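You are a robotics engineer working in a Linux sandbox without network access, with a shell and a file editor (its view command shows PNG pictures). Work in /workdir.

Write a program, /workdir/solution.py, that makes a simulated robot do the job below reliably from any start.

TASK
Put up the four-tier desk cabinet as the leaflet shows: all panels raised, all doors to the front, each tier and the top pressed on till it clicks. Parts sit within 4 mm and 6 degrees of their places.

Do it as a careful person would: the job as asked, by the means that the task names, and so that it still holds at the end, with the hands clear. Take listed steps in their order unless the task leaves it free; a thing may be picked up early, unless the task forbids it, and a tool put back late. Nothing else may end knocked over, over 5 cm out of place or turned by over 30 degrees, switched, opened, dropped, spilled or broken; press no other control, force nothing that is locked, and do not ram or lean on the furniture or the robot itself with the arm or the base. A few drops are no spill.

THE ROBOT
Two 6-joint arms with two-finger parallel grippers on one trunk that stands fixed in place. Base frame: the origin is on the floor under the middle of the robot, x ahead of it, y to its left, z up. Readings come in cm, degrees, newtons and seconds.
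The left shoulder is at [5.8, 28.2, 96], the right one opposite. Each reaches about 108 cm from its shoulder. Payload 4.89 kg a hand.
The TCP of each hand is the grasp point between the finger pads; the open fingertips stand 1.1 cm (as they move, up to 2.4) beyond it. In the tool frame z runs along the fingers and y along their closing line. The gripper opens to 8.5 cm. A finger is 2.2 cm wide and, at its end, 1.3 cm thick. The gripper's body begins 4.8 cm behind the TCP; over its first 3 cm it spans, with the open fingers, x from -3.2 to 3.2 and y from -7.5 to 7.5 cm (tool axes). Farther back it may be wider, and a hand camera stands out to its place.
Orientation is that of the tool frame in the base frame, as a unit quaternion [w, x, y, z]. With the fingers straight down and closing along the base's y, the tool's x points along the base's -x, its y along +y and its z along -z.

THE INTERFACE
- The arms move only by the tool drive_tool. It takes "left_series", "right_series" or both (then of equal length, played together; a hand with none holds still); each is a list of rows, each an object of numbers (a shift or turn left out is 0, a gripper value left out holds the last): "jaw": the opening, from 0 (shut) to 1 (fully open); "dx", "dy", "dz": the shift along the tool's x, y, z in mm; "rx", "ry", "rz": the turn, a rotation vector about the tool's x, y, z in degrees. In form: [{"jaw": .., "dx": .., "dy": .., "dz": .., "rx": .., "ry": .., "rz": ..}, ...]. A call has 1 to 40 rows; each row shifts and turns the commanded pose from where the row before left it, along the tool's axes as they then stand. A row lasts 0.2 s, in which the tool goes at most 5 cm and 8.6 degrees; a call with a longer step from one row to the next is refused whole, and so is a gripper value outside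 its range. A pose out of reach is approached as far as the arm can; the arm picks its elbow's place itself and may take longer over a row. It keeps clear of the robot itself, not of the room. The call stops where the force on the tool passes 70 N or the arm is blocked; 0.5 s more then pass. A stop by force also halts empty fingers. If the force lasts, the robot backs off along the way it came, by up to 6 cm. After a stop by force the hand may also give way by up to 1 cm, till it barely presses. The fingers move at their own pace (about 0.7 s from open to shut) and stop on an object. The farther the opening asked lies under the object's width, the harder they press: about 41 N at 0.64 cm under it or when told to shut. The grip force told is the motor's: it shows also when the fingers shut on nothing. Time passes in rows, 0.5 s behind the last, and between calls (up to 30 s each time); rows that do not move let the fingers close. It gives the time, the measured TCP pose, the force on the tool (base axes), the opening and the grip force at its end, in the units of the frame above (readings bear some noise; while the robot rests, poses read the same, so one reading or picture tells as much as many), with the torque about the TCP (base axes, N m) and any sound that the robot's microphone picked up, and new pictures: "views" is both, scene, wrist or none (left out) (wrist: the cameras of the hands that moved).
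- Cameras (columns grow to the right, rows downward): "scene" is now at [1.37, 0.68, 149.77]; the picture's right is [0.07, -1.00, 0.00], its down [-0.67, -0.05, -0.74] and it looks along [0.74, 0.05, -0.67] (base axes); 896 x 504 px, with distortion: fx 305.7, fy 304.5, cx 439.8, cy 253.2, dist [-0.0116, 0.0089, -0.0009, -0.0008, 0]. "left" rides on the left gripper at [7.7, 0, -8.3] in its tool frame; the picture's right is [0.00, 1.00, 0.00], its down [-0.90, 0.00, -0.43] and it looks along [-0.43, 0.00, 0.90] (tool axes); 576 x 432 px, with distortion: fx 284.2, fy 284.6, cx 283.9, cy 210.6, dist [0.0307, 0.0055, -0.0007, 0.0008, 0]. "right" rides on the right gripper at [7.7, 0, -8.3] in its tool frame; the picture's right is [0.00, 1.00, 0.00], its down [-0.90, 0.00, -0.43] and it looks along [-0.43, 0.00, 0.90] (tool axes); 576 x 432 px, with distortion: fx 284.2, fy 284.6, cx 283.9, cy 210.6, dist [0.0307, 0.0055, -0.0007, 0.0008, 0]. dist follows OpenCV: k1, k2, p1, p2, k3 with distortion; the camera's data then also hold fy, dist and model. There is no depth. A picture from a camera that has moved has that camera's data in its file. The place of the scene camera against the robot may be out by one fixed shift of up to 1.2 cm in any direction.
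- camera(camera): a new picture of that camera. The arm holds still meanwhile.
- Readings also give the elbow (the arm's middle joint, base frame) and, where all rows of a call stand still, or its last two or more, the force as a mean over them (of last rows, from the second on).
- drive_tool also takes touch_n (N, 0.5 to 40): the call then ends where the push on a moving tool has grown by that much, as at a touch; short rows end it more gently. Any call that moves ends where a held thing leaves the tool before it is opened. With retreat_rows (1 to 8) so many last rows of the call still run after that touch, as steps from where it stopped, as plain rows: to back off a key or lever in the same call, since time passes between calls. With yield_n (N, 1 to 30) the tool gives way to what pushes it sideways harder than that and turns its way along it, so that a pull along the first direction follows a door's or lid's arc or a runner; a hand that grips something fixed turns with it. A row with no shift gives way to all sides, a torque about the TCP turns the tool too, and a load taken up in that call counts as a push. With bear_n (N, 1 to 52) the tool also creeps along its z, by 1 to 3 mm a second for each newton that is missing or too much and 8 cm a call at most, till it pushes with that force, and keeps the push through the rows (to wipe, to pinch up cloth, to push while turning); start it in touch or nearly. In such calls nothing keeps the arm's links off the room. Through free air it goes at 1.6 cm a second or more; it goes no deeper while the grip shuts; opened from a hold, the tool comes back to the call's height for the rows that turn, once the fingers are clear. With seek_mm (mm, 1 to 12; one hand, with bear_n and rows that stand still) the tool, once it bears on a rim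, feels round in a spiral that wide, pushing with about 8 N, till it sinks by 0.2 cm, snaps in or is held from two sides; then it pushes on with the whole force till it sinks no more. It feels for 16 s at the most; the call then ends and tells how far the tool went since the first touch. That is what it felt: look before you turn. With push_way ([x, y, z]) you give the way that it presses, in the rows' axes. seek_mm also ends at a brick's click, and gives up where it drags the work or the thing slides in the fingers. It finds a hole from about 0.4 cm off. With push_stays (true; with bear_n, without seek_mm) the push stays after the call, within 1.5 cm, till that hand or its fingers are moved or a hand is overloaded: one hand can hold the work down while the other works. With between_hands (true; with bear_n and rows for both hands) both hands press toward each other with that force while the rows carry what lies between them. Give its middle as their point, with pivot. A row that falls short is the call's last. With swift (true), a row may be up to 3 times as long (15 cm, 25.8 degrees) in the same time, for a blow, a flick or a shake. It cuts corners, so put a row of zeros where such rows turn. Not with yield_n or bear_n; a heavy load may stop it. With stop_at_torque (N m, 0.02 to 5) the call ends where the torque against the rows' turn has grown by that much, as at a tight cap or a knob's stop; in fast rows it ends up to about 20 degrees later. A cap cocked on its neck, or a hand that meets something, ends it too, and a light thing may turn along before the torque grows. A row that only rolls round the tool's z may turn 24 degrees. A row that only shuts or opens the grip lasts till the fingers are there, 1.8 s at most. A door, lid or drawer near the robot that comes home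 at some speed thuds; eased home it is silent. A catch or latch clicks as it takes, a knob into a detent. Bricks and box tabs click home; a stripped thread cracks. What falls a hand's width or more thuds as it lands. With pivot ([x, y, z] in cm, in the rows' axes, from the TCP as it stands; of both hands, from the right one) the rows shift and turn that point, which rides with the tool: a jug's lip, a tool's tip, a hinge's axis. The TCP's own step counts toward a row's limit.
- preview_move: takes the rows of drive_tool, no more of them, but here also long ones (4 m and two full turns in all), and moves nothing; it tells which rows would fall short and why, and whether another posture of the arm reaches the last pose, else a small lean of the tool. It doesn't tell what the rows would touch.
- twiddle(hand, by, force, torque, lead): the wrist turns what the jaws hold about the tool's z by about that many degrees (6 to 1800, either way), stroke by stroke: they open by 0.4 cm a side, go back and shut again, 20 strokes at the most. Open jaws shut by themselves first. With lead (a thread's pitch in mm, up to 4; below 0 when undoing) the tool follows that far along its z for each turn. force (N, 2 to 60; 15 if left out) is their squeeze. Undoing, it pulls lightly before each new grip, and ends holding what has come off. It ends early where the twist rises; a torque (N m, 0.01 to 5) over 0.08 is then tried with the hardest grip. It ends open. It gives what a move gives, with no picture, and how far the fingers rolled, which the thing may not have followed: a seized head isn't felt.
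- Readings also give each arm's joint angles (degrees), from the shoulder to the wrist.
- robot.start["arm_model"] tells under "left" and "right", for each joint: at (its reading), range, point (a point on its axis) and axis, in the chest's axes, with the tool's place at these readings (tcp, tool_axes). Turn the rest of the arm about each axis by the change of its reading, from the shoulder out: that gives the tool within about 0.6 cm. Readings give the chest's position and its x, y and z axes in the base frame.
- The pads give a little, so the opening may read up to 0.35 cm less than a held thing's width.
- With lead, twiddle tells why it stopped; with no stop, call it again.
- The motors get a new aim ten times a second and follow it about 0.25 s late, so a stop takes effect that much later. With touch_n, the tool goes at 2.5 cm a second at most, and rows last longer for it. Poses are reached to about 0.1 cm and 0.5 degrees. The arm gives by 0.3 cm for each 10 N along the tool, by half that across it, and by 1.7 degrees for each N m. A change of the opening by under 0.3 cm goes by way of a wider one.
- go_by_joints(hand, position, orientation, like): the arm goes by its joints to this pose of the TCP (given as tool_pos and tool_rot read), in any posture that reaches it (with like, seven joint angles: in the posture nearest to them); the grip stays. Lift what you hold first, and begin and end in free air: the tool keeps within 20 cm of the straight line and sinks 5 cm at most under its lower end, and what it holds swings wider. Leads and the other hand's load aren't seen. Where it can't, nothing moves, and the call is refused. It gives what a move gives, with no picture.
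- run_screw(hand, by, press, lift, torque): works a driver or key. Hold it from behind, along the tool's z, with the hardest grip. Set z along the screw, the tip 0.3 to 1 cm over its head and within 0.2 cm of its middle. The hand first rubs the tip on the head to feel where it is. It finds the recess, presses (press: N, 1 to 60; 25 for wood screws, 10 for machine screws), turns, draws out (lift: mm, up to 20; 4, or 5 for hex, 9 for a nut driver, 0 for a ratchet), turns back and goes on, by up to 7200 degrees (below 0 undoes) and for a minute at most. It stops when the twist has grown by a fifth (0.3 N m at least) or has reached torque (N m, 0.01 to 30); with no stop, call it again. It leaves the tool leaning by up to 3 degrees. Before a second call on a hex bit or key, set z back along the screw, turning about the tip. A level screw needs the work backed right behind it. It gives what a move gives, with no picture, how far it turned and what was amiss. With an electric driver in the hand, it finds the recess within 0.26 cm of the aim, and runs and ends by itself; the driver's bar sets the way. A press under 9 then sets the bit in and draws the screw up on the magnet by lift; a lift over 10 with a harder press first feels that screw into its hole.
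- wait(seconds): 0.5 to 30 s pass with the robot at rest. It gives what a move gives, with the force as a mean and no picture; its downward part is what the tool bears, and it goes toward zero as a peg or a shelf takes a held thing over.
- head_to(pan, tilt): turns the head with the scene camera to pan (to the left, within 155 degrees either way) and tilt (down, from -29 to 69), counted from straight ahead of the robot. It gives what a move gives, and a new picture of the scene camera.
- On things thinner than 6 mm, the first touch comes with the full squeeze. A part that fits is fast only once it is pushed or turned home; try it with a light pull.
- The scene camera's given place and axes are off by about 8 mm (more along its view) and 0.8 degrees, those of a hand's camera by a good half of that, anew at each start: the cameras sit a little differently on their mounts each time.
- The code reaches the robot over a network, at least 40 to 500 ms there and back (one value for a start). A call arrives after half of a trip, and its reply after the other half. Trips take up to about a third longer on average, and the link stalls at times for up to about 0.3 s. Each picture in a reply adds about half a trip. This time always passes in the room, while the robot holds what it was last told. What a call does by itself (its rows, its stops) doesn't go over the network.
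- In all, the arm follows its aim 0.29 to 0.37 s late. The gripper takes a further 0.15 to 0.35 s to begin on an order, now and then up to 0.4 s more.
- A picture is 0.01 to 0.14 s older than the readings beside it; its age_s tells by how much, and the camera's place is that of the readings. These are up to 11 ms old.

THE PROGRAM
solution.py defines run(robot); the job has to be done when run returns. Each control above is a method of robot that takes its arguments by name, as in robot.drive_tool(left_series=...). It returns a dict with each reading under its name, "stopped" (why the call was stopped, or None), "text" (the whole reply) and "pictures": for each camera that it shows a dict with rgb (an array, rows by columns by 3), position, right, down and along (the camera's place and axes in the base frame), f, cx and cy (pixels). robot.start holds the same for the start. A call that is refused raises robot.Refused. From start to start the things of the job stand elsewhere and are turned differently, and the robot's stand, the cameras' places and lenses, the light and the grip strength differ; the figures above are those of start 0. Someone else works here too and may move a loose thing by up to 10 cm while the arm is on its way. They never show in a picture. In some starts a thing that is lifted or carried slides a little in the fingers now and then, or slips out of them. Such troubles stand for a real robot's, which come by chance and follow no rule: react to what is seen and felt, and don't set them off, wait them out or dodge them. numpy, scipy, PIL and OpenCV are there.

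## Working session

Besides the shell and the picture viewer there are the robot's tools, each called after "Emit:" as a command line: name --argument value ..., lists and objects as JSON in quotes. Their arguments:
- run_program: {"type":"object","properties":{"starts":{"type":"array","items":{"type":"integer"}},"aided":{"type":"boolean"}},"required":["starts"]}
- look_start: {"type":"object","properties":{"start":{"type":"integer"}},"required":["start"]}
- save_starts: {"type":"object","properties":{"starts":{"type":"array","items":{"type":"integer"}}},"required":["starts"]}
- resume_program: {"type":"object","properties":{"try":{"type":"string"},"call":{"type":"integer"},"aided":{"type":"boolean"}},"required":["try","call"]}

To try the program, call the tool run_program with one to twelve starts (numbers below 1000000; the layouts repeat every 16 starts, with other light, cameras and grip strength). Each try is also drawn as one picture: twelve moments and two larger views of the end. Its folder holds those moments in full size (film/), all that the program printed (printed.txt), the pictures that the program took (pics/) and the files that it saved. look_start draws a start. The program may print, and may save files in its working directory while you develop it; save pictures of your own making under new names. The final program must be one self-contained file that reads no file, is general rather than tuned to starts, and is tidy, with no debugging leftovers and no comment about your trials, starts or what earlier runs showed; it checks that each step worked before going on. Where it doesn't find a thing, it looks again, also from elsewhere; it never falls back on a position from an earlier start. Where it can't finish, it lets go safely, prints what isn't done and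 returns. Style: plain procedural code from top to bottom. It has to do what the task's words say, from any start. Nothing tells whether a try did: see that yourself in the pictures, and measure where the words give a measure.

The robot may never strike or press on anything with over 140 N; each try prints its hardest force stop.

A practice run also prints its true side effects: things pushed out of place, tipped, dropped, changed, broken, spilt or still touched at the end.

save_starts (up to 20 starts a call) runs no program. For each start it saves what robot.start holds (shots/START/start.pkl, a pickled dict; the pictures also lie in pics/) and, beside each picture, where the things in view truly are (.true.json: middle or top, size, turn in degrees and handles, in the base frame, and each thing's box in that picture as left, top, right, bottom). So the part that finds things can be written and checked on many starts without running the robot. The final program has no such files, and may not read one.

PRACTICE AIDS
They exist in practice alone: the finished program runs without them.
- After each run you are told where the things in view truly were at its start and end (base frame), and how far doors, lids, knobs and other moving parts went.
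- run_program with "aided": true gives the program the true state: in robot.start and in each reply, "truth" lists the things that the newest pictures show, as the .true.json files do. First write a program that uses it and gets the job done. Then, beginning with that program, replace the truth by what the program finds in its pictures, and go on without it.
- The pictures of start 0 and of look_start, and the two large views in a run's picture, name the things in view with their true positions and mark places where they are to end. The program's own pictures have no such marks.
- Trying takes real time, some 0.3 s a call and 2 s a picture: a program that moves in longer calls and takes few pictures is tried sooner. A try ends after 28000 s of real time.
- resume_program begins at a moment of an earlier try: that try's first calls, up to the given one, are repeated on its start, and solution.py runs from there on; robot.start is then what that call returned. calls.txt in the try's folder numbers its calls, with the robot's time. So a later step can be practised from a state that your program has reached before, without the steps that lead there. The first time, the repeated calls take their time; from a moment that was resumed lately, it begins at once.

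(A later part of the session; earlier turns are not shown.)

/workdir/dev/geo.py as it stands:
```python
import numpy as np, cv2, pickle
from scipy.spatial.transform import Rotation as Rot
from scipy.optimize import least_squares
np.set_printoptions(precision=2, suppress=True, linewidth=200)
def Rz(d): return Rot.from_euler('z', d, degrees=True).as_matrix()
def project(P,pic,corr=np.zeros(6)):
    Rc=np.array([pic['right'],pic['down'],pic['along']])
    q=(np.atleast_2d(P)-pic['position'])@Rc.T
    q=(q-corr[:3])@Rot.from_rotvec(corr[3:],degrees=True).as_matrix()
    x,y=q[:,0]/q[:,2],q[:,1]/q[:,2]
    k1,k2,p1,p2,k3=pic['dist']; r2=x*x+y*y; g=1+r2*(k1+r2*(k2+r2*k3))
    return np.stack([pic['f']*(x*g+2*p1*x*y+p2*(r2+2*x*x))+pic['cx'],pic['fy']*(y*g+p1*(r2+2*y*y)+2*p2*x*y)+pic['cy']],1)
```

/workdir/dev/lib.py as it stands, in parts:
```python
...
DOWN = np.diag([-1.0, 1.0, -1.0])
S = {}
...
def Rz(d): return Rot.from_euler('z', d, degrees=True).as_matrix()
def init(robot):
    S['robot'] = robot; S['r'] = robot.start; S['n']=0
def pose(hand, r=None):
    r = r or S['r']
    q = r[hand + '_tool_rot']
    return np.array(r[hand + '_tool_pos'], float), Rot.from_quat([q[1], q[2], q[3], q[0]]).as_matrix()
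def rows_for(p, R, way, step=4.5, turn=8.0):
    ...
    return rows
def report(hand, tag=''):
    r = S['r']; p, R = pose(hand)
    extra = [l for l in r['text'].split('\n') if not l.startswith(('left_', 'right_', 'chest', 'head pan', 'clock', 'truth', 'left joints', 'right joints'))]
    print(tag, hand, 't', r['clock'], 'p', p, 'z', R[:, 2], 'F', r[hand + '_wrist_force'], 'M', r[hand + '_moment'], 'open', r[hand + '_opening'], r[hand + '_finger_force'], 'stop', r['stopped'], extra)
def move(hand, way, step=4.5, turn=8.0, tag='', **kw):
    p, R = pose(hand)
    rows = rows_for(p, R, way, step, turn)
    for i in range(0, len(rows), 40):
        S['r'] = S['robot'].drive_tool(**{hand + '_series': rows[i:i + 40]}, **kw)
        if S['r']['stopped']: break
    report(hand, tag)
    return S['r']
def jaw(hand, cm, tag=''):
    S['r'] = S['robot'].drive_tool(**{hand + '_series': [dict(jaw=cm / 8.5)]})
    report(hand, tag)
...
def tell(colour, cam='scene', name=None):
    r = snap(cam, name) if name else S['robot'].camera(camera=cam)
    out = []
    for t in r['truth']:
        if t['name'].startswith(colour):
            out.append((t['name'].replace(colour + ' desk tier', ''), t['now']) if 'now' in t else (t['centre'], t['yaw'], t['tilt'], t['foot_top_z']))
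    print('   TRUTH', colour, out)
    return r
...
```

Emit:
run_program --starts '[0]' --aided true

```text
start 0: the program ran to its end; ended at 39 s after 30 calls; force stops 0; side effects: none; picture: runs/003_start0/film.png
truly, at the start (base frame, cm): white desk tier middle [76.1, 1.2, 75.2], turned -81.0 degrees; blue desk tier middle [71.0, 25.8, 75.2], turned -88.0 degrees; green desk tier middle [73.4, -21.7, 75.2], turned -90.0 degrees; pink desk tier middle [95.2, 27.1, 75.2], turned -82.0 degrees; desk cabinet top middle [91.4, -23.5, 75.3], turned -90.0 degrees; green desk tier door frame middle [69.2, -21.7, 75.2], turned to -0.0 degrees (shut 0.0, open 90.0); green desk tier left door middle [69.7, -17.7, 75.3], turned to -0.0 degrees (shut 0.0, open 95.0); green desk tier right door middle [69.6, -25.8, 75.3], turned to -0.0 degrees (shut 0.0, open 95.0); blue desk tier left door middle [67.2, 29.7, 75.3], turned to -0.0 degrees (shut 0.0, open 95.0); blue desk tier door frame middle [66.9, 25.7, 75.2], turned to -0.0 degrees (shut 0.0, open 90.0); green desk tier left side panel middle [73.4, -15.5, 75.8], turned to -0.0 degrees (shut 0.0, open 90.0); blue desk tier right door middle [67.5, 21.6, 75.3], turned to -0.0 degrees (shut 0.0, open 95.0); blue desk tier left side panel middle [70.8, 32.0, 75.8], turned to -0.0 degrees (shut 0.0, open 90.0); green desk tier right side panel middle [73.3, -28.0, 75.8], turned to -0.0 degrees (shut 0.0, open 90.0); blue desk tier right side panel middle [71.3, 19.6, 75.8], turned to -0.0 degrees (shut 0.0, open 90.0); blue desk tier back panel middle [74.9, 25.9, 75.2], turned to -0.0 degrees (shut 0.0, open 90.0)
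truly, at the end (base frame, cm): white desk tier middle [76.1, 1.2, 75.2], turned -81.0 degrees; blue desk tier middle [71.0, 25.8, 75.2], turned -88.0 degrees; green desk tier middle [73.3, -21.7, 75.2], turned -90.0 degrees; pink desk tier middle [95.2, 27.1, 75.2], turned -82.0 degrees; desk cabinet top middle [91.4, -23.5, 75.3], turned -90.0 degrees; green desk tier right side panel middle [73.4, -28.9, 78.0], turned to 45.2 degrees (shut 0.0, open 90.0); green desk tier right door middle [69.7, -25.8, 75.3], turned to -0.0 degrees (shut 0.0, open 95.0); green desk tier back panel middle [77.2, -21.7, 75.2], turned to -0.0 degrees (shut 0.0, open 90.0); green desk tier door frame middle [69.2, -21.8, 75.2], turned to -0.0 degrees (shut 0.0, open 90.0); green desk tier left door middle [69.6, -17.7, 75.3], turned to -0.0 degrees (shut 0.0, open 95.0); green desk tier left side panel middle [73.3, -15.5, 75.8], turned to -0.0 degrees (shut 0.0, open 90.0); white desk tier right side panel middle [77.1, -4.9, 75.8], turned to -0.0 degrees (shut 0.0, open 90.0); white desk tier right door middle [73.1, -3.3, 75.3], turned to -0.0 degrees (shut 0.0, open 95.0); blue desk tier door frame middle [66.9, 25.7, 75.2], turned to -0.0 degrees (shut 0.0, open 90.0); blue desk tier left door middle [67.2, 29.7, 75.3], turned to -0.0 degrees (shut 0.0, open 95.0); blue desk tier right door middle [67.5, 21.6, 75.3], turned to -0.0 degrees (shut 0.0, open 95.0)
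truly, parts that move: green desk tier door frame turns from 0 (shut) to 90 (open) degrees: -0 at the start, -0 to -0 on the way, -0 at the end; green desk tier left door turns from 0 (shut) to 95 (open) degrees: -0 at the start, -0 to -0 on the way, -0 at the end; green desk tier right door turns from 0 (shut) to 95 (open) degrees: -0 at the start, -0 to -0 on the way, -0 at the end; blue desk tier left door turns from 0 (shut) to 95 (open) degrees: -0 at the start, -0 to -0 on the way, -0 at the end; blue desk tier door frame turns from 0 (shut) to 90 (open) degrees: -0 at the start, -0 to -0 on the way, -0 at the end; green desk tier left side panel turns from 0 (shut) to 90 (open) degrees: -0 at the start, -0 to -0 on the way, -0 at the end; blue desk tier right door turns from 0 (shut) to 95 (open) degrees: -0 at the start, -0 to -0 on the way, -0 at the end; blue desk tier left side panel turns from 0 (shut) to 90 (open) degrees: -0 at the start, -0 to -0 on the way, -0 at the end
41 -26.7   78.6 ] z [-0.  0. -1.] F [-0.6, -0.9, 0.7] M [-0.04, -0.01, -0.01] open 2.01 0.0 stop None []
   TRUTH green [([73.4, -21.7, 75.2], -90.0, 0, [74.0, 76.4]), (' right side panel', -0.0), (' right door', -0.0), (' back panel', -0.0), (' door frame', -0.0), (' left door', -0.0), (' left side panel', -0.0)]
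 right t 30.2 p [ 73.41 -26.71  78.6 ] z [ 0.01  0.   -1.  ] F [0.5, -0.2, -0.3] M [0.07, -0.06, -0.01] open 0.43 38.0 stop None []
a10 right t 31.4 p [ 73.46 -27.25  79.35] z [ 0.    0.17 -0.98] F [-0.2, 0.9, -0.6] M [0.06, -0.1, 0.03] open 0.43 38.7 stop None []
   TRUTH green [([73.3, -21.7, 75.2], -90.0, 0, [74.0, 76.5]), (' right side panel', 9.9), (' right door', -0.0), (' back panel', -0.0), (' door frame', -0.0), (' left door', -0.0), (' left side panel', -0.0)]
a20 right t 32.8 p [ 73.37 -28.    80.09] z [-0.01  0.34 -0.94] F [0.1, -0.5, -1.9] M [0.05, -0.09, 0.01] open 0.43 37.9 stop None []
   TRUTH green [([73.2, -21.7, 75.3], -90.0, 1, [74.0, 76.7]), (' right side panel', 20.0), (' right door', -0.0), (' back panel', -0.0), (' door frame', -0.0), (' left door', -0.0), (' left side panel', -0.0)]
a30 right t 34.2 p [ 73.33 -28.69  80.42] z [ 0.    0.5  -0.87] F [-0.1, 0.6, 0.5] M [0.04, -0.05, 0.07] open 0.43 37.6 stop None []
   TRUTH green [([73.2, -21.7, 75.2], -90.0, 0, [74.0, 76.5]), (' right side panel', 29.7), (' right door', -0.0), (' back panel', -0.0), (' door frame', -0.0), (' left door', -0.0), (' left side panel', -0.0)]
a45 right t 35.8 p [ 73.51 -30.06  80.95] z [-0.    0.71 -0.7 ] F [0.8, 1.1, -0.6] M [0.02, -0.08, 0.03] open 0.43 38.3 stop None []
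   TRUTH green [([73.3, -21.7, 75.2], -90.0, 0, [74.0, 76.5]), (' right side panel', 45.2), (' right door', -0.0), (' back panel', -0.0), (' door frame', -0.0), (' left door', -0.0), (' left side panel', -0.0)]
 right t 37.3 p [ 73.51 -30.07  80.95] z [-0.    0.71 -0.7 ] F [-0.6, 0.2, 0.5] M [0.02, 0.0, 0.01] open 2.01 0.0 stop None []
   TRUTH green [([73.3, -21.7, 75.2], -90.0, 0, [74.0, 76.4]), (' right side panel', 45.2), (' right door', -0.0), (' back panel', -0.0), (' door frame', -0.0), (' left door', -0.0), (' left side panel', -0.0)]
 right t 38.7 p [ 73.45 -33.64  84.6 ] z [-0.    0.71 -0.7 ] F [-0.2, 1.0, 0.9] M [0.0, -0.02, 0.0] open 2.01 0.1 stop None []
   TRUTH green [([73.3, -21.7, 75.2], -90.0, 0, [74.0, 76.4]), (' right side panel', 45.2), (' right door', -0.0), (' back panel', -0.0), (' door frame', -0.0), (' left door', -0.0), (' left side panel', -0.0)]
```

```bash
cd /workdir; cat $(ls -d runs/* | tail -1)/printed.txt | cut -c1-260
```

```text
 right t 2.4 p [ 71.98 -41.93  85.05] z [-0.  0. -1.] F [0.7, -0.4, 0.3] M [0.04, -0.01, -0.01] open 8.49 0.1 stop None []
 right t 4.4 p [ 71.96 -41.93  85.06] z [ 0.  0. -1.] F [-0.1, 0.6, 0.1] M [0.02, 0.02, -0.01] open 0.0 32.7 stop None []
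 right t 5.6 p [ 71.96 -42.04  77.27] z [-0.  0. -1.] F [-0.4, 0.4, 0.0] M [0.05, -0.02, -0.03] open 0.0 32.9 stop None []
touch0 right t 8.5 p [ 72.02 -42.1   76.42] z [ 0.  0. -1.] F [0.3, -0.7, 1.1] M [-0.02, 0.01, -0.04] open 0.0 32.9 stop stopped in row 12 (right hand): the force on the tool changed by as much as was asked; the commanded pose now lies on the row's line, as fa
 right t 9.5 p [ 71.97 -42.08  79.87] z [ 0.  0. -1.] F [0.4, -0.3, 0.0] M [-0.01, -0.04, 0.0] open 0.0 33.2 stop None []
 right t 11.1 p [ 71.98 -42.09  79.89] z [ 0.  0. -1.] F [0.3, 0.0, -0.1] M [-0.04, 0.01, 0.03] open 3.0 0.0 stop None []
 right t 12.1 p [ 72.02 -41.92  77.29] z [-0.  0. -1.] F [0.6, 0.8, 0.2] M [-0.01, 0.02, 0.02] open 3.0 0.1 stop None []
touch3 right t 15.0 p [ 72.06 -41.92  76.33] z [ 0.  0. -1.] F [0.2, 0.6, 0.8] M [-0.01, -0.03, -0.01] open 3.0 0.1 stop stopped in row 12 (right hand): the force on the tool changed by as much as was asked; the commanded pose now lies on the row's line, as fa
 right t 16.0 p [ 71.99 -42.1   80.04] z [ 0.  0. -1.] F [0.5, 0.1, -0.3] M [0.0, -0.01, -0.03] open 3.0 0.0 stop None []
 right t 17.6 p [ 72.01 -42.11  80.07] z [ 0.  0. -1.] F [0.1, -0.1, -0.4] M [-0.01, -0.01, 0.01] open 4.47 0.1 stop None []
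 right t 18.6 p [ 72.1  -41.92  77.18] z [-0.  0. -1.] F [0.0, -0.5, 0.2] M [0.0, 0.01, 0.0] open 4.47 0.1 stop None []
touch4.5 right t 21.6 p [ 72.   -41.83  76.19] z [ 0.  0. -1.] F [0.2, 0.4, 0.7] M [-0.04, 0.0, -0.01] open 4.47 0.3 stop stopped in row 12 (right hand): the force on the tool changed by as much as was asked; the commanded pose now lies on the row's line, as f
 right t 22.8 p [ 72.04 -41.91  79.84] z [ 0.  0. -1.] F [0.6, -0.1, 0.8] M [-0.01, 0.0, -0.02] open 4.47 0.0 stop None []
 right t 24.2 p [ 72.05 -41.91  79.84] z [ 0.  0. -1.] F [0.0, 0.1, 0.6] M [-0.01, 0.01, -0.03] open 2.01 0.0 stop None []
 right t 26.1 p [ 73.31 -26.91  82.85] z [-0. -0. -1.] F [0.7, 0.5, -0.4] M [-0.02, 0.03, 0.0] open 2.01 0.1 stop None []
 right t 27.9 p [ 73.41 -26.7   78.6 ] z [-0.  0. -1.] F [-0.6, -0.9, 0.7] M [-0.04, -0.01, -0.01] open 2.01 0.0 stop None []
   TRUTH green [([73.4, -21.7, 75.2], -90.0, 0, [74.0, 76.4]), (' right side panel', -0.0), (' right door', -0.0), (' back panel', -0.0), (' door frame', -0.0), (' left door', -0.0), (' left side panel', -0.0)]
 right t 30.2 p [ 73.41 -26.71  78.6 ] z [ 0.01  0.   -1.  ] F [0.5, -0.2, -0.3] M [0.07, -0.06, -0.01] open 0.43 38.0 stop None []
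a10 right t 31.4 p [ 73.46 -27.25  79.35] z [ 0.    0.17 -0.98] F [-0.2, 0.9, -0.6] M [0.06, -0.1, 0.03] open 0.43 38.7 stop None []
   TRUTH green [([73.3, -21.7, 75.2], -90.0, 0, [74.0, 76.5]), (' right side panel', 9.9), (' right door', -0.0), (' back panel', -0.0), (' door frame', -0.0), (' left door', -0.0), (' left side panel', -0.0)]
a20 right t 32.8 p [ 73.37 -28.    80.09] z [-0.01  0.34 -0.94] F [0.1, -0.5, -1.9] M [0.05, -0.09, 0.01] open 0.43 37.9 stop None []
   TRUTH green [([73.2, -21.7, 75.3], -90.0, 1, [74.0, 76.7]), (' right side panel', 20.0), (' right door', -0.0), (' back panel', -0.0), (' door frame', -0.0), (' left door', -0.0), (' left side panel', -0.0)]
a30 right t 34.2 p [ 73.33 -28.69  80.42] z [ 0.    0.5  -0.87] F [-0.1, 0.6, 0.5] M [0.04, -0.05, 0.07] open 0.43 37.6 stop None []
   TRUTH green [([73.2, -21.7, 75.2], -90.0, 0, [74.0, 76.5]), (' right side panel', 29.7), (' right door', -0.0), (' back panel', -0.0), (' door frame', -0.0), (' left door', -0.0), (' left side panel', -0.0)]
a45 right t 35.8 p [ 73.51 -30.06  80.95] z [-0.    0.71 -0.7 ] F [0.8, 1.1, -0.6] M [0.02, -0.08, 0.03] open 0.43 38.3 stop None []
   TRUTH green [([73.3, -21.7, 75.2], -90.0, 0, [74.0, 76.5]), (' right side panel', 45.2), (' right door', -0.0), (' back panel', -0.0), (' door frame', -0.0), (' left door', -0.0), (' left side panel', -0.0)]
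 right t 37.3 p [ 73.51 -30.07  80.95] z [-0.    0.71 -0.7 ] F [-0.6, 0.2, 0.5] M [0.02, 0.0, 0.01] open 2.01 0.0 stop None []
   TRUTH green [([73.3, -21.7, 75.2], -90.0, 0, [74.0, 76.4]), (' right side panel', 45.2), (' right door', -0.0), (' back panel', -0.0), (' door frame', -0.0), (' left door', -0.0), (' left side panel', -0.0)]
 right t 38.7 p [ 73.45 -33.64  84.6 ] z [-0.    0.71 -0.7 ] F [-0.2, 1.0, 0.9] M [0.0, -0.02, 0.0] open 2.01 0.1 stop None []
   TRUTH green [([73.3, -21.7, 75.2], -90.0, 0, [74.0, 76.4]), (' right side panel', 45.2), (' right door', -0.0), (' back panel', -0.0), (' door frame', -0.0), (' left door', -0.0), (' left side panel', -0.0)]
```

```bash
cd /workdir/runs/003_start0; grep touch0 printed.txt | cut -c130-; head -8 calls.txt | cut -c1-200; python3 -c "
import cv2,numpy as np
cv2.imwrite('/workdir/pics/a.png',np.hstack([cv2.imread(n+'.png') for n in ['a0','a45','away']]))
"
```

```text
in row 12 (right hand): the force on the tool changed by as much as was asked; the commanded pose now lies on the row's line, as far along as the tool got ["stopped in row 12 (right hand): the force on the tool changed by as much as was asked; the commanded pose now lies on the row's line, as far along as the tool got"]
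1 2.4 s drive_tool
2 4.4 s drive_tool
3 5.6 s drive_tool
4 8.5 s drive_tool
5 9.5 s drive_tool
6 11.1 s drive_tool
7 12.1 s drive_tool
8 15.0 s drive_tool
```

View /workdir/pics/a.png

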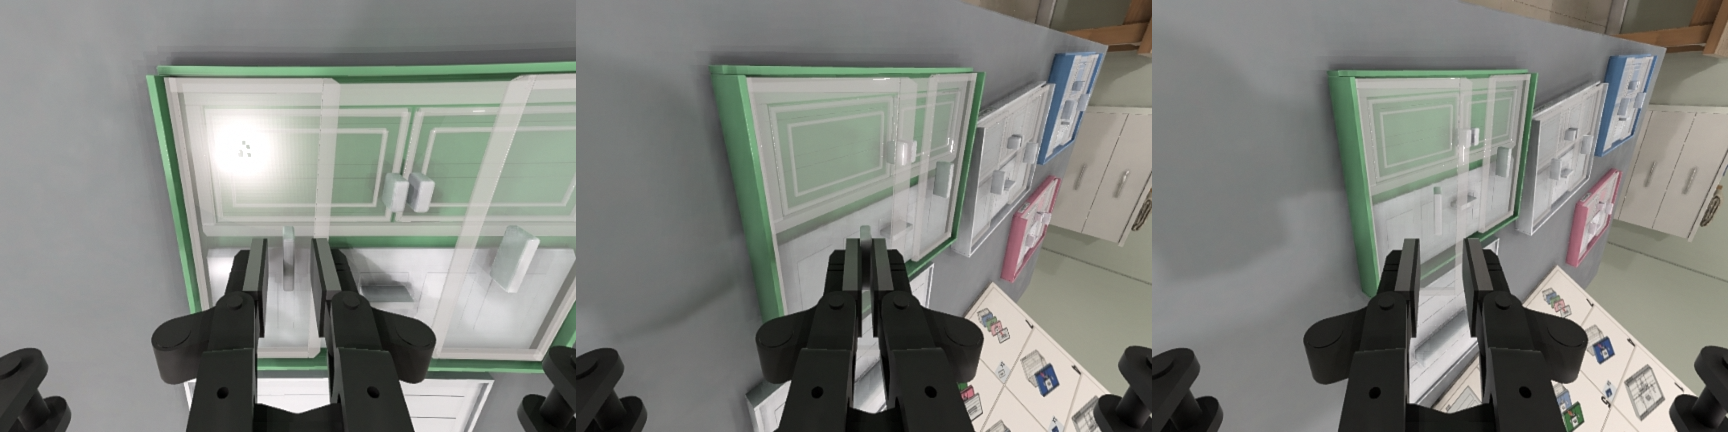

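```bash
cd /workdir; python3 - <<'EOF'
s=open('dev/lib.py').read()
a=s.index('def report'); b=s.index('def move')
s=s[:a]+'''def report(hand, tag=''):
    if not tag: return
    r = S['r']; p, R = pose(hand)
    extra = [l[:110] for l in r['text'].split('\\n') if not l.startswith(('left_', 'right_', 'chest', 'head pan', 'clock', 'truth', 'left joints', 'right joints'))]
    print(tag, hand[0], p, 'z', R[:, 2], 'F', r[hand + '_wrist_force'], 'op', r[hand + '_opening'], r[hand + '_finger_force'], *extra)
'''+s[b:]
s=s.replace("""out.append((t['name'].replace(colour + ' desk tier', ''), t['now']) if 'now' in t else (t['centre'], t['yaw'], t['tilt'], t['foot_top_z']))""","""out.append('%s=%g' % (''.join(w[0] for w in t['name'].split()[3:]), t['now']) if 'now' in t else str((t['centre'], t['yaw'], t['tilt'], t['foot_top_z'])))""").replace("print('   TRUTH', colour, out)","print('   T', colour, *sorted(out))")
open('dev/lib.py','w').write(s)
EOF
cat > dev/e3.py <<'EOF'
def run(robot):
    init(robot)
    h='right'
    C,F=np.array([73.3,-21.7,74]),Rz(0)
    def up(d=6):
        p,R1=pose(h); move(h,[(p-d*R1[:,2],R1)])
    def push(H,inw,R,L,half,angles):
        # fingertip's side follows the free edge
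        def at(a):
            a=np.radians(a)
            e=H+L*(np.cos(a)*inw+np.sin(a)*np.array([0,0,1]))
            return e+inw*(half+0.2*np.sin(a))+[0,0,2.4-1.0],R
        jaw(h,0)
        p=at(angles[0]-5)[0]+inw*0.5
        move(h,[(p+[0,0,5],R),(p,R)])
        for a in angles:
            move(h,[at(a-3),at(a)],tag='push%d'%a)
            if a>=70: tell('green',h,'p%d'%a)
        move(h,[(at(a)[0]+inw*1,R),(at(a)[0]+inw*1+[0,0,5],R)])
        tell('green',h,'pend')
    def pinch(H,axis,P,R,w,angs):
        jaw(h,w)
        move(h,[(P+[0,0,9],R),(P+[0,0,2],R)])
        move(h,[(P,R)],step=1)
        jaw(h,0,tag='pinch')
        def at(a):
            Q=Rot.from_rotvec(axis*a,degrees=True).as_matrix()
            return H+Q@(P-H),Q@R
        move(h,[at(a) for a in angs],tag='raised')
        tell('green',h,'r')
        jaw(h,w); up()
    push(C+F@[0,-9.45,1.7],F@[0,1,0],F@DOWN,6.4,0.7,[45,52,58,64,70,76,82,86,90,94])
    pinch(C+F@[0,9.45,1.7],F@[-1,0,0],C+F@[0,5.0,2.25+2.4],F@DOWN,2.0,range(5,50,5))
    push(C+F@[0,9.45,1.7],F@[0,-1,0],F@DOWN,6.4,0.7,[45,52,58,64,70,76,82,86,90,94])
    pinch(C+F@[-7.3,0,1.2],F@[0,-1,0],C+F@[-3.05,0,1.7+2.4],F@DOWN,3.0,range(5,50,5))
    p,R=pose(h)
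    move(h,[(C+[0,0,18],DOWN)])
    tell('green',h,'end')
EOF
cat dev/lib.py dev/e3.py > solution.py; tail -3 runs/003_start0/calls.txt
```

```text
28 37.4 s camera
29 38.7 s drive_tool
30 38.8 s camera
```

Emit:
resume_program --try "003_start0" --call 29 --aided true

```text
start 0: the program ran to its end; ended at 100 s after 58 calls; force stops 1, the hardest at 70 N; side effects: none; picture: runs/004_start0/film.png
truly, at the start (base frame, cm): white desk tier middle [76.1, 1.2, 75.2], turned -81.0 degrees; blue desk tier middle [71.0, 25.8, 75.2], turned -88.0 degrees; green desk tier middle [73.4, -21.7, 75.2], turned -90.0 degrees; pink desk tier middle [95.2, 27.1, 75.2], turned -82.0 degrees; desk cabinet top middle [91.4, -23.5, 75.3], turned -90.0 degrees; green desk tier door frame middle [69.2, -21.7, 75.2], turned to -0.0 degrees (shut 0.0, open 90.0); green desk tier left door middle [69.7, -17.7, 75.3], turned to -0.0 degrees (shut 0.0, open 95.0); green desk tier right door middle [69.6, -25.8, 75.3], turned to -0.0 degrees (shut 0.0, open 95.0); blue desk tier left door middle [67.2, 29.7, 75.3], turned to -0.0 degrees (shut 0.0, open 95.0); blue desk tier door frame middle [66.9, 25.7, 75.2], turned to -0.0 degrees (shut 0.0, open 90.0); green desk tier left side panel middle [73.4, -15.5, 75.8], turned to -0.0 degrees (shut 0.0, open 90.0); blue desk tier right door middle [67.5, 21.6, 75.3], turned to -0.0 degrees (shut 0.0, open 95.0); blue desk tier left side panel middle [70.8, 32.0, 75.8], turned to -0.0 degrees (shut 0.0, open 90.0); green desk tier right side panel middle [73.3, -28.0, 75.8], turned to -0.0 degrees (shut 0.0, open 90.0); blue desk tier right side panel middle [71.3, 19.6, 75.8], turned to -0.0 degrees (shut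 0.0, open 90.0); blue desk tier back panel middle [74.9, 25.9, 75.2], turned to -0.0 degrees (shut 0.0, open 90.0)
truly, at the end (base frame, cm): white desk tier middle [76.1, 1.2, 75.2], turned -81.0 degrees; blue desk tier middle [71.0, 25.8, 75.2], turned -88.0 degrees; green desk tier middle [73.1, -20.8, 75.2], turned -90.0 degrees; pink desk tier middle [95.2, 27.1, 75.2], turned -82.0 degrees; desk cabinet top middle [91.4, -23.5, 75.3], turned -90.0 degrees; green desk tier right side panel middle [73.1, -30.3, 78.9], turned to 90.0 degrees (shut 0.0, open 90.0); green desk tier back panel middle [76.9, -20.8, 75.2], turned to -0.0 degrees (shut 0.0, open 90.0); green desk tier door frame middle [68.9, -20.8, 75.2], turned to -0.0 degrees (shut 0.0, open 90.0); green desk tier right door middle [69.4, -24.9, 75.3], turned to -0.0 degrees (shut 0.0, open 95.0); green desk tier left side panel middle [73.0, -14.6, 75.8], turned to -0.0 degrees (shut 0.0, open 90.0); green desk tier left door middle [69.3, -16.8, 75.3], turned to -0.0 degrees (shut 0.0, open 95.0); white desk tier right side panel middle [77.1, -4.9, 75.8], turned to -0.0 degrees (shut 0.0, open 90.0); white desk tier right door middle [73.1, -3.3, 75.3], turned to -0.0 degrees (shut 0.0, open 95.0); white desk tier door frame middle [72.1, 0.6, 75.2], turned to -0.0 degrees (shut 0.0, open 90.0); white desk tier back panel middle [79.9, 1.8, 75.2], turned to -0.0 degrees (shut 0.0, open 90.0); white desk tier left door middle [71.9, 4.6, 75.3], turned to -0.0 degrees (shut 0.0, open 95.0)
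truly, parts that move: green desk tier door frame turns from 0 (shut) to 90 (open) degrees: -0 at the start, -0 to -0 on the way, -0 at the end; green desk tier left door turns from 0 (shut) to 95 (open) degrees: -0 at the start, -0 to -0 on the way, -0 at the end; green desk tier right door turns from 0 (shut) to 95 (open) degrees: -0 at the start, -0.1 to -0 on the way, -0 at the end; blue desk tier left door turns from 0 (shut) to 95 (open) degrees: -0 at the start, -0 to -0 on the way, -0 at the end; blue desk tier door frame turns from 0 (shut) to 90 (open) degrees: -0 at the start, -0 to -0 on the way, -0 at the end; green desk tier left side panel turns from 0 (shut) to 90 (open) degrees: -0 at the start, -0 to -0 on the way, -0 at the end; blue desk tier right door turns from 0 (shut) to 95 (open) degrees: -0 at the start, -0 to -0 on the way, -0 at the end; blue desk tier left side panel turns from 0 (shut) to 90 (open) degrees: -0 at the start, -0 to -0 on the way, -0 at the end
are from after the
   T green ([73.4, -21.6, 75.2], -90.0, 0, [74.0, 76.4]) bp=-0 df=-0 ld=-0 lsp=-0 rd=-0 rsp=90
push45 r [ 73.29 -17.58  81.72] z [ 0.  0. -1.] F [-0.5, 0.1, 0.4] op 0.01 33.1 stops so far: 1, the hardest at 70 N
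push52 r [ 73.25 -17.08  82.12] z [ 0.  0. -1.] F [1.5, -1.0, 0.6] op 0.01 33.1 stops so far: 1, the hardest at 70 N
push58 r [ 73.32 -16.5   82.51] z [ 0.  0. -1.] F [0.7, 0.3, 0.1] op 0.01 33.0 stops so far: 1, the hardest at 70 N
push64 r [ 73.26 -15.96  82.92] z [-0. -0. -1.] F [0.0, -0.4, -0.3] op 0.01 33.1 stops so far: 1, the hardest at 70 N
push70 r [ 73.33 -15.37  83.07] z [-0. -0. -1.] F [0.1, -0.2, -0.2] op 0.01 33.3 stops so far: 1, the hardest at 70 N
   T green ([73.4, -20.7, 75.2], -90.0, 0, [74.0, 76.4]) bp=-0 df=-0 ld=-0 lsp=-0 rd=-0 rsp=90
push76 r [ 73.26 -14.65  83.28] z [ 0.01  0.01 -1.  ] F [0.7, 0.6, 1.1] op 0.01 32.8 stops so far: 1, the hardest at 70 N
   T green ([73.4, -20.7, 75.2], -90.0, 0, [74.0, 76.4]) bp=-0 df=-0 ld=-0 lsp=-0 rd=-0 rsp=90
push82 r [ 73.33 -14.06  83.46] z [-0. -0. -1.] F [-0.6, -0.6, -0.6] op 0.01 33.2 stops so far: 1, the hardest at 70 N
   T green ([73.4, -20.7, 75.2], -90.0, 0, [74.0, 76.4]) bp=-0 df=-0 ld=-0 lsp=-0 rd=-0 rsp=90
push86 r [ 73.31 -13.52  83.48] z [ 0.01  0.01 -1.  ] F [1.2, 0.3, -0.6] op 0.01 33.1 stops so far: 1, the hardest at 70 N
   T green ([73.4, -20.7, 75.2], -90.0, 0, [74.0, 76.4]) bp=-0 df=-0 ld=-0 lsp=-0 rd=-0 rsp=90
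push90 r [ 73.25 -13.13  83.55] z [-0. -0. -1.] F [-0.4, 0.4, 0.0] op 0.01 33.4 stops so far: 1, the hardest at 70 N
   T green ([73.4, -20.7, 75.2], -90.0, 0, [74.0, 76.4]) bp=-0 df=-0 ld=-0 lsp=-0 rd=-0 rsp=90
push94 r [ 73.35 -12.74  83.45] z [-0. -0. -1.] F [0.6, -0.1, 0.1] op 0.01 32.7 stops so far: 1, the hardest at 70 N
   T green ([73.4, -20.7, 75.2], -90.0, 0, [74.0, 76.4]) bp=-0 df=-0 ld=-0 lsp=-0 rd=-0 rsp=90
   T green ([73.4, -20.7, 75.2], -90.0, 0, [74.0, 76.4]) bp=-0 df=-0 ld=-0 lsp=-0 rd=-0 rsp=90
pinch r [ 70.3  -21.71  79.05] z [ 0.  0. -1.] F [-3.6, -2.7, 18.1] op 0.01 31.0 stops so far: 1, the hardest at 70 N
raised r [ 68.26 -21.54  79.  ] z [ 0.49 -0.   -0.87] F [-0.8, -0.1, -0.8] op 0.01 30.7 stops so far: 1, the hardest at 70 N stopped in row 8 (right hand): the held thing left the tool; the commanded pose is now the measured one
   T green ([73.1, -20.8, 75.2], -90.0, 0, [74.0, 76.4]) bp=-0 df=-0 ld=-0 lsp=-0 rd=-0 rsp=90
   T green ([73.1, -20.8, 75.2], -90.0, 0, [74.0, 76.4]) bp=-0 df=-0 ld=-0 lsp=-0 rd=-0 rsp=90
```

```bash
cd /workdir/runs/004_start0; head -22 printed.txt | cut -c1-330; grep -i "sound\|click" printed.txt | cut -c1-300
```

```text
push45 r [ 73.24 -25.81  81.66] z [-0.  0. -1.] F [-1.1, 0.9, 0.4] op 0.0 33.5
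push52 r [ 73.36 -26.35  82.11] z [ 0.  0. -1.] F [-0.8, -1.0, -0.5] op 0.0 32.9
push58 r [ 73.25 -26.93  82.58] z [-0.   -0.01 -1.  ] F [0.3, 0.0, 0.0] op 0.0 32.7
push64 r [ 73.32 -27.52  82.86] z [ 0.  0. -1.] F [1.0, 0.0, 0.0] op 0.0 33.2
push70 r [ 73.39 -28.    83.06] z [-0.   -0.01 -1.  ] F [-0.1, -0.4, 0.7] op 0.0 33.0
   T green ([73.4, -21.6, 75.2], -90.0, 0, [74.0, 76.4]) bp=-0 df=-0 ld=-0 lsp=-0 rd=-0 rsp=74.5
push76 r [ 73.27 -28.77  83.32] z [ 0.  0. -1.] F [-0.3, 0.4, -0.5] op 0.0 33.0
   T green ([73.4, -21.7, 75.2], -90.0, 0, [74.0, 76.4]) bp=-0 df=-0 ld=-0 lsp=-0 rd=-0 rsp=90
push82 r [ 73.22 -29.33  83.45] z [-0.01  0.   -1.  ] F [0.2, 1.1, -0.2] op 0.0 33.1
   T green ([73.4, -21.7, 75.2], -90.0, 0, [74.0, 76.4]) bp=-0 df=-0 ld=-0 lsp=-0 rd=-0 rsp=90
push86 r [ 73.39 -29.81  83.54] z [ 0.  0. -1.] F [0.1, -0.3, 0.2] op 0.0 32.8
   T green ([73.4, -21.8, 75.2], -90.0, 0, [74.0, 76.4]) bp=-0 df=-0 ld=-0 lsp=-0 rd=-0 rsp=90
push90 r [ 73.29 -30.22  83.46] z [ 0.01 -0.01 -1.  ] F [-0.2, 0.1, 0.6] op 0.0 32.8
   T green ([73.4, -22.2, 75.2], -90.0, 0, [74.0, 76.4]) bp=-0 df=-0 ld=-0 lsp=-0 rd=-0 rsp=90
push94 r [ 73.26 -30.67  83.46] z [-0.01  0.   -1.  ] F [-1.1, 1.2, -0.8] op 0.0 32.6
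   T green ([73.4, -22.6, 75.2], -90.0, 0, [74.0, 76.4]) bp=-0 df=-0 ld=-0 lsp=-0 rd=-0 rsp=90
   T green ([73.4, -22.6, 75.2], -90.0, 0, [74.0, 76.4]) bp=-0 df=-0 ld=-0 lsp=-0 rd=-0 rsp=90
pinch r [ 73.45 -16.74  79.56] z [ 0.   -0.01 -1.  ] F [-1.5, -4.5, 19.9] op 0.03 31.4
raised r [ 73.46 -16.36  79.63] z [ 0.   -0.08 -1.  ] F [-1.0, 1.1, 2.0] op 0.03 32.4 stops so far: 1, the hardest at 70 N stopped in row 3 (right hand): the force on the tool passed its limit at 70 N (the readings are from after the
   T green ([73.4, -21.6, 75.2], -90.0, 0, [74.0, 76.4]) bp=-0 df=-0 ld=-0 lsp=-0 rd=-0 rsp=90
push45 r [ 73.29 -17.58  81.72] z [ 0.  0. -1.] F [-0.5, 0.1, 0.4] op 0.01 33.1 stops so far: 1, the hardest at 70 N
push52 r [ 73.25 -17.08  82.12] z [ 0.  0. -1.] F [1.5, -1.0, 0.6] op 0.01 33.1 stops so far: 1, the hardest at 70 N
```

View /workdir/runs/004_start0/film.png

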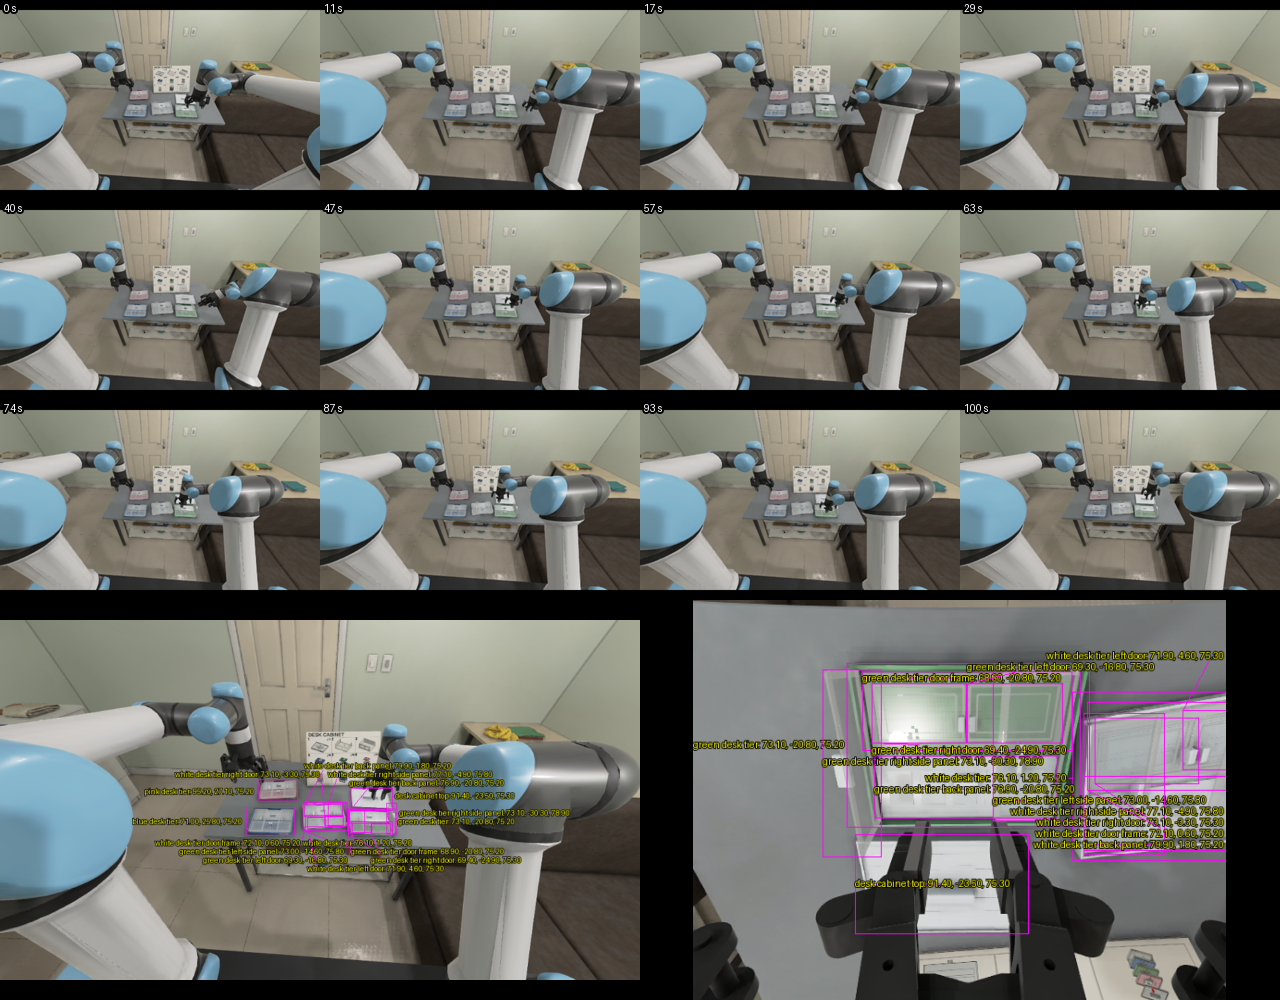

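```bash
cd /workdir/dev; cat > t2.py <<'EOF'
from geo import *
import json
tiles=[]
for s in range(16):
    d=pickle.load(open(f'../shots/{s}/start.pkl','rb'))
    out=[]
    xs=np.arange(130,50,-0.3); ys=np.arange(75,-75,-0.3)
    X,Y=np.meshgrid(xs,ys,indexing='ij'); P=np.stack([X,Y,X*0+74],-1).reshape(-1,3)
    ims=[]
    for h in ['left','right']:
        q=d[h+'_tool_rot']; R=Rot.from_quat([q[1],q[2],q[3],q[0]]).as_matrix(); pic=d['pictures'][h]
        a=R.T@pic['along']
        out+= [R.T@(pic['position']-d[h+'_tool_pos']), round(np.degrees(np.arctan2(-a[0],a[2])),1), round(a[1],3)]
        uv=project(P,pic).reshape(*X.shape,2).astype(np.float32)
        ims.append(cv2.remap(pic['rgb'][:,:,::-1],uv[...,0],uv[...,1],cv2.INTER_LINEAR))
    im=np.where((Y>-2)[...,None],ims[0],ims[1]).astype(np.uint8).copy()
    for y in [-50,0,50]: cv2.line(im,(int((75-y)/.3),0),(int((75-y)/.3),999),(0,255,255),1)
    for x in [60,110]: cv2.line(im,(0,int((130-x)/.3)),(999,int((130-x)/.3)),(0,255,255),1)
    cv2.putText(im,str(s),(5,25),0,0.9,(0,255,255),2)
    tiles.append(im)
    print(s,*out)
cv2.imwrite('../pics/a.png',np.vstack([np.hstack(tiles[i*4:i*4+4]) for i in range(4)]))
EOF
python3 t2.py
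```

```text
0 [ 7.63  0.07 -8.43] 25.4 -0.001 [ 7.71  0.01 -8.38] 25.4 -0.001
1 [ 7.71  0.05 -8.39] 25.5 0.0 [ 7.7  -0.02 -8.34] 25.5 0.0
2 [ 7.69 -0.04 -8.46] 25.4 -0.0 [ 7.67  0.   -8.38] 25.4 0.0
3 [ 7.77  0.05 -8.44] 25.5 -0.0 [ 7.67  0.   -8.36] 25.5 0.0
4 [ 7.62 -0.01 -8.47] 25.6 -0.001 [ 7.73  0.02 -8.37] 25.6 -0.001
5 [ 7.78 -0.01 -8.45] 25.5 0.001 [ 7.68 -0.03 -8.37] 25.5 0.001
6 [ 7.6  -0.01 -8.41] 25.6 -0.0 [ 7.7   0.03 -8.4 ] 25.6 0.0
7 [ 7.72  0.05 -8.43] 25.6 0.0 [ 7.7  -0.03 -8.39] 25.5 0.0
8 [ 7.61  0.03 -8.37] 25.5 0.0 [ 7.71  0.   -8.36] 25.5 0.0
9 [ 7.73 -0.03 -8.44] 25.4 0.001 [ 7.66 -0.03 -8.36] 25.4 0.002
10 [ 7.65  0.06 -8.39] 25.5 0.001 [ 7.88 -0.01 -8.28] 25.5 0.002
11 [ 7.63 -0.07 -8.44] 25.5 -0.002 [ 7.67  0.03 -8.36] 25.5 -0.002
12 [ 7.62 -0.01 -8.42] 25.5 -0.001 [ 7.69 -0.02 -8.35] 25.5 -0.0
13 [ 7.76  0.04 -8.43] 25.4 -0.002 [ 7.68 -0.01 -8.35] 25.4 -0.002
14 [ 7.73  0.05 -8.4 ] 25.5 0.001 [ 7.71 -0.02 -8.35] 25.5 0.0
15 [ 7.8   0.03 -8.45] 25.4 0.0 [ 7.66 -0.03 -8.37] 25.4 0.0
```

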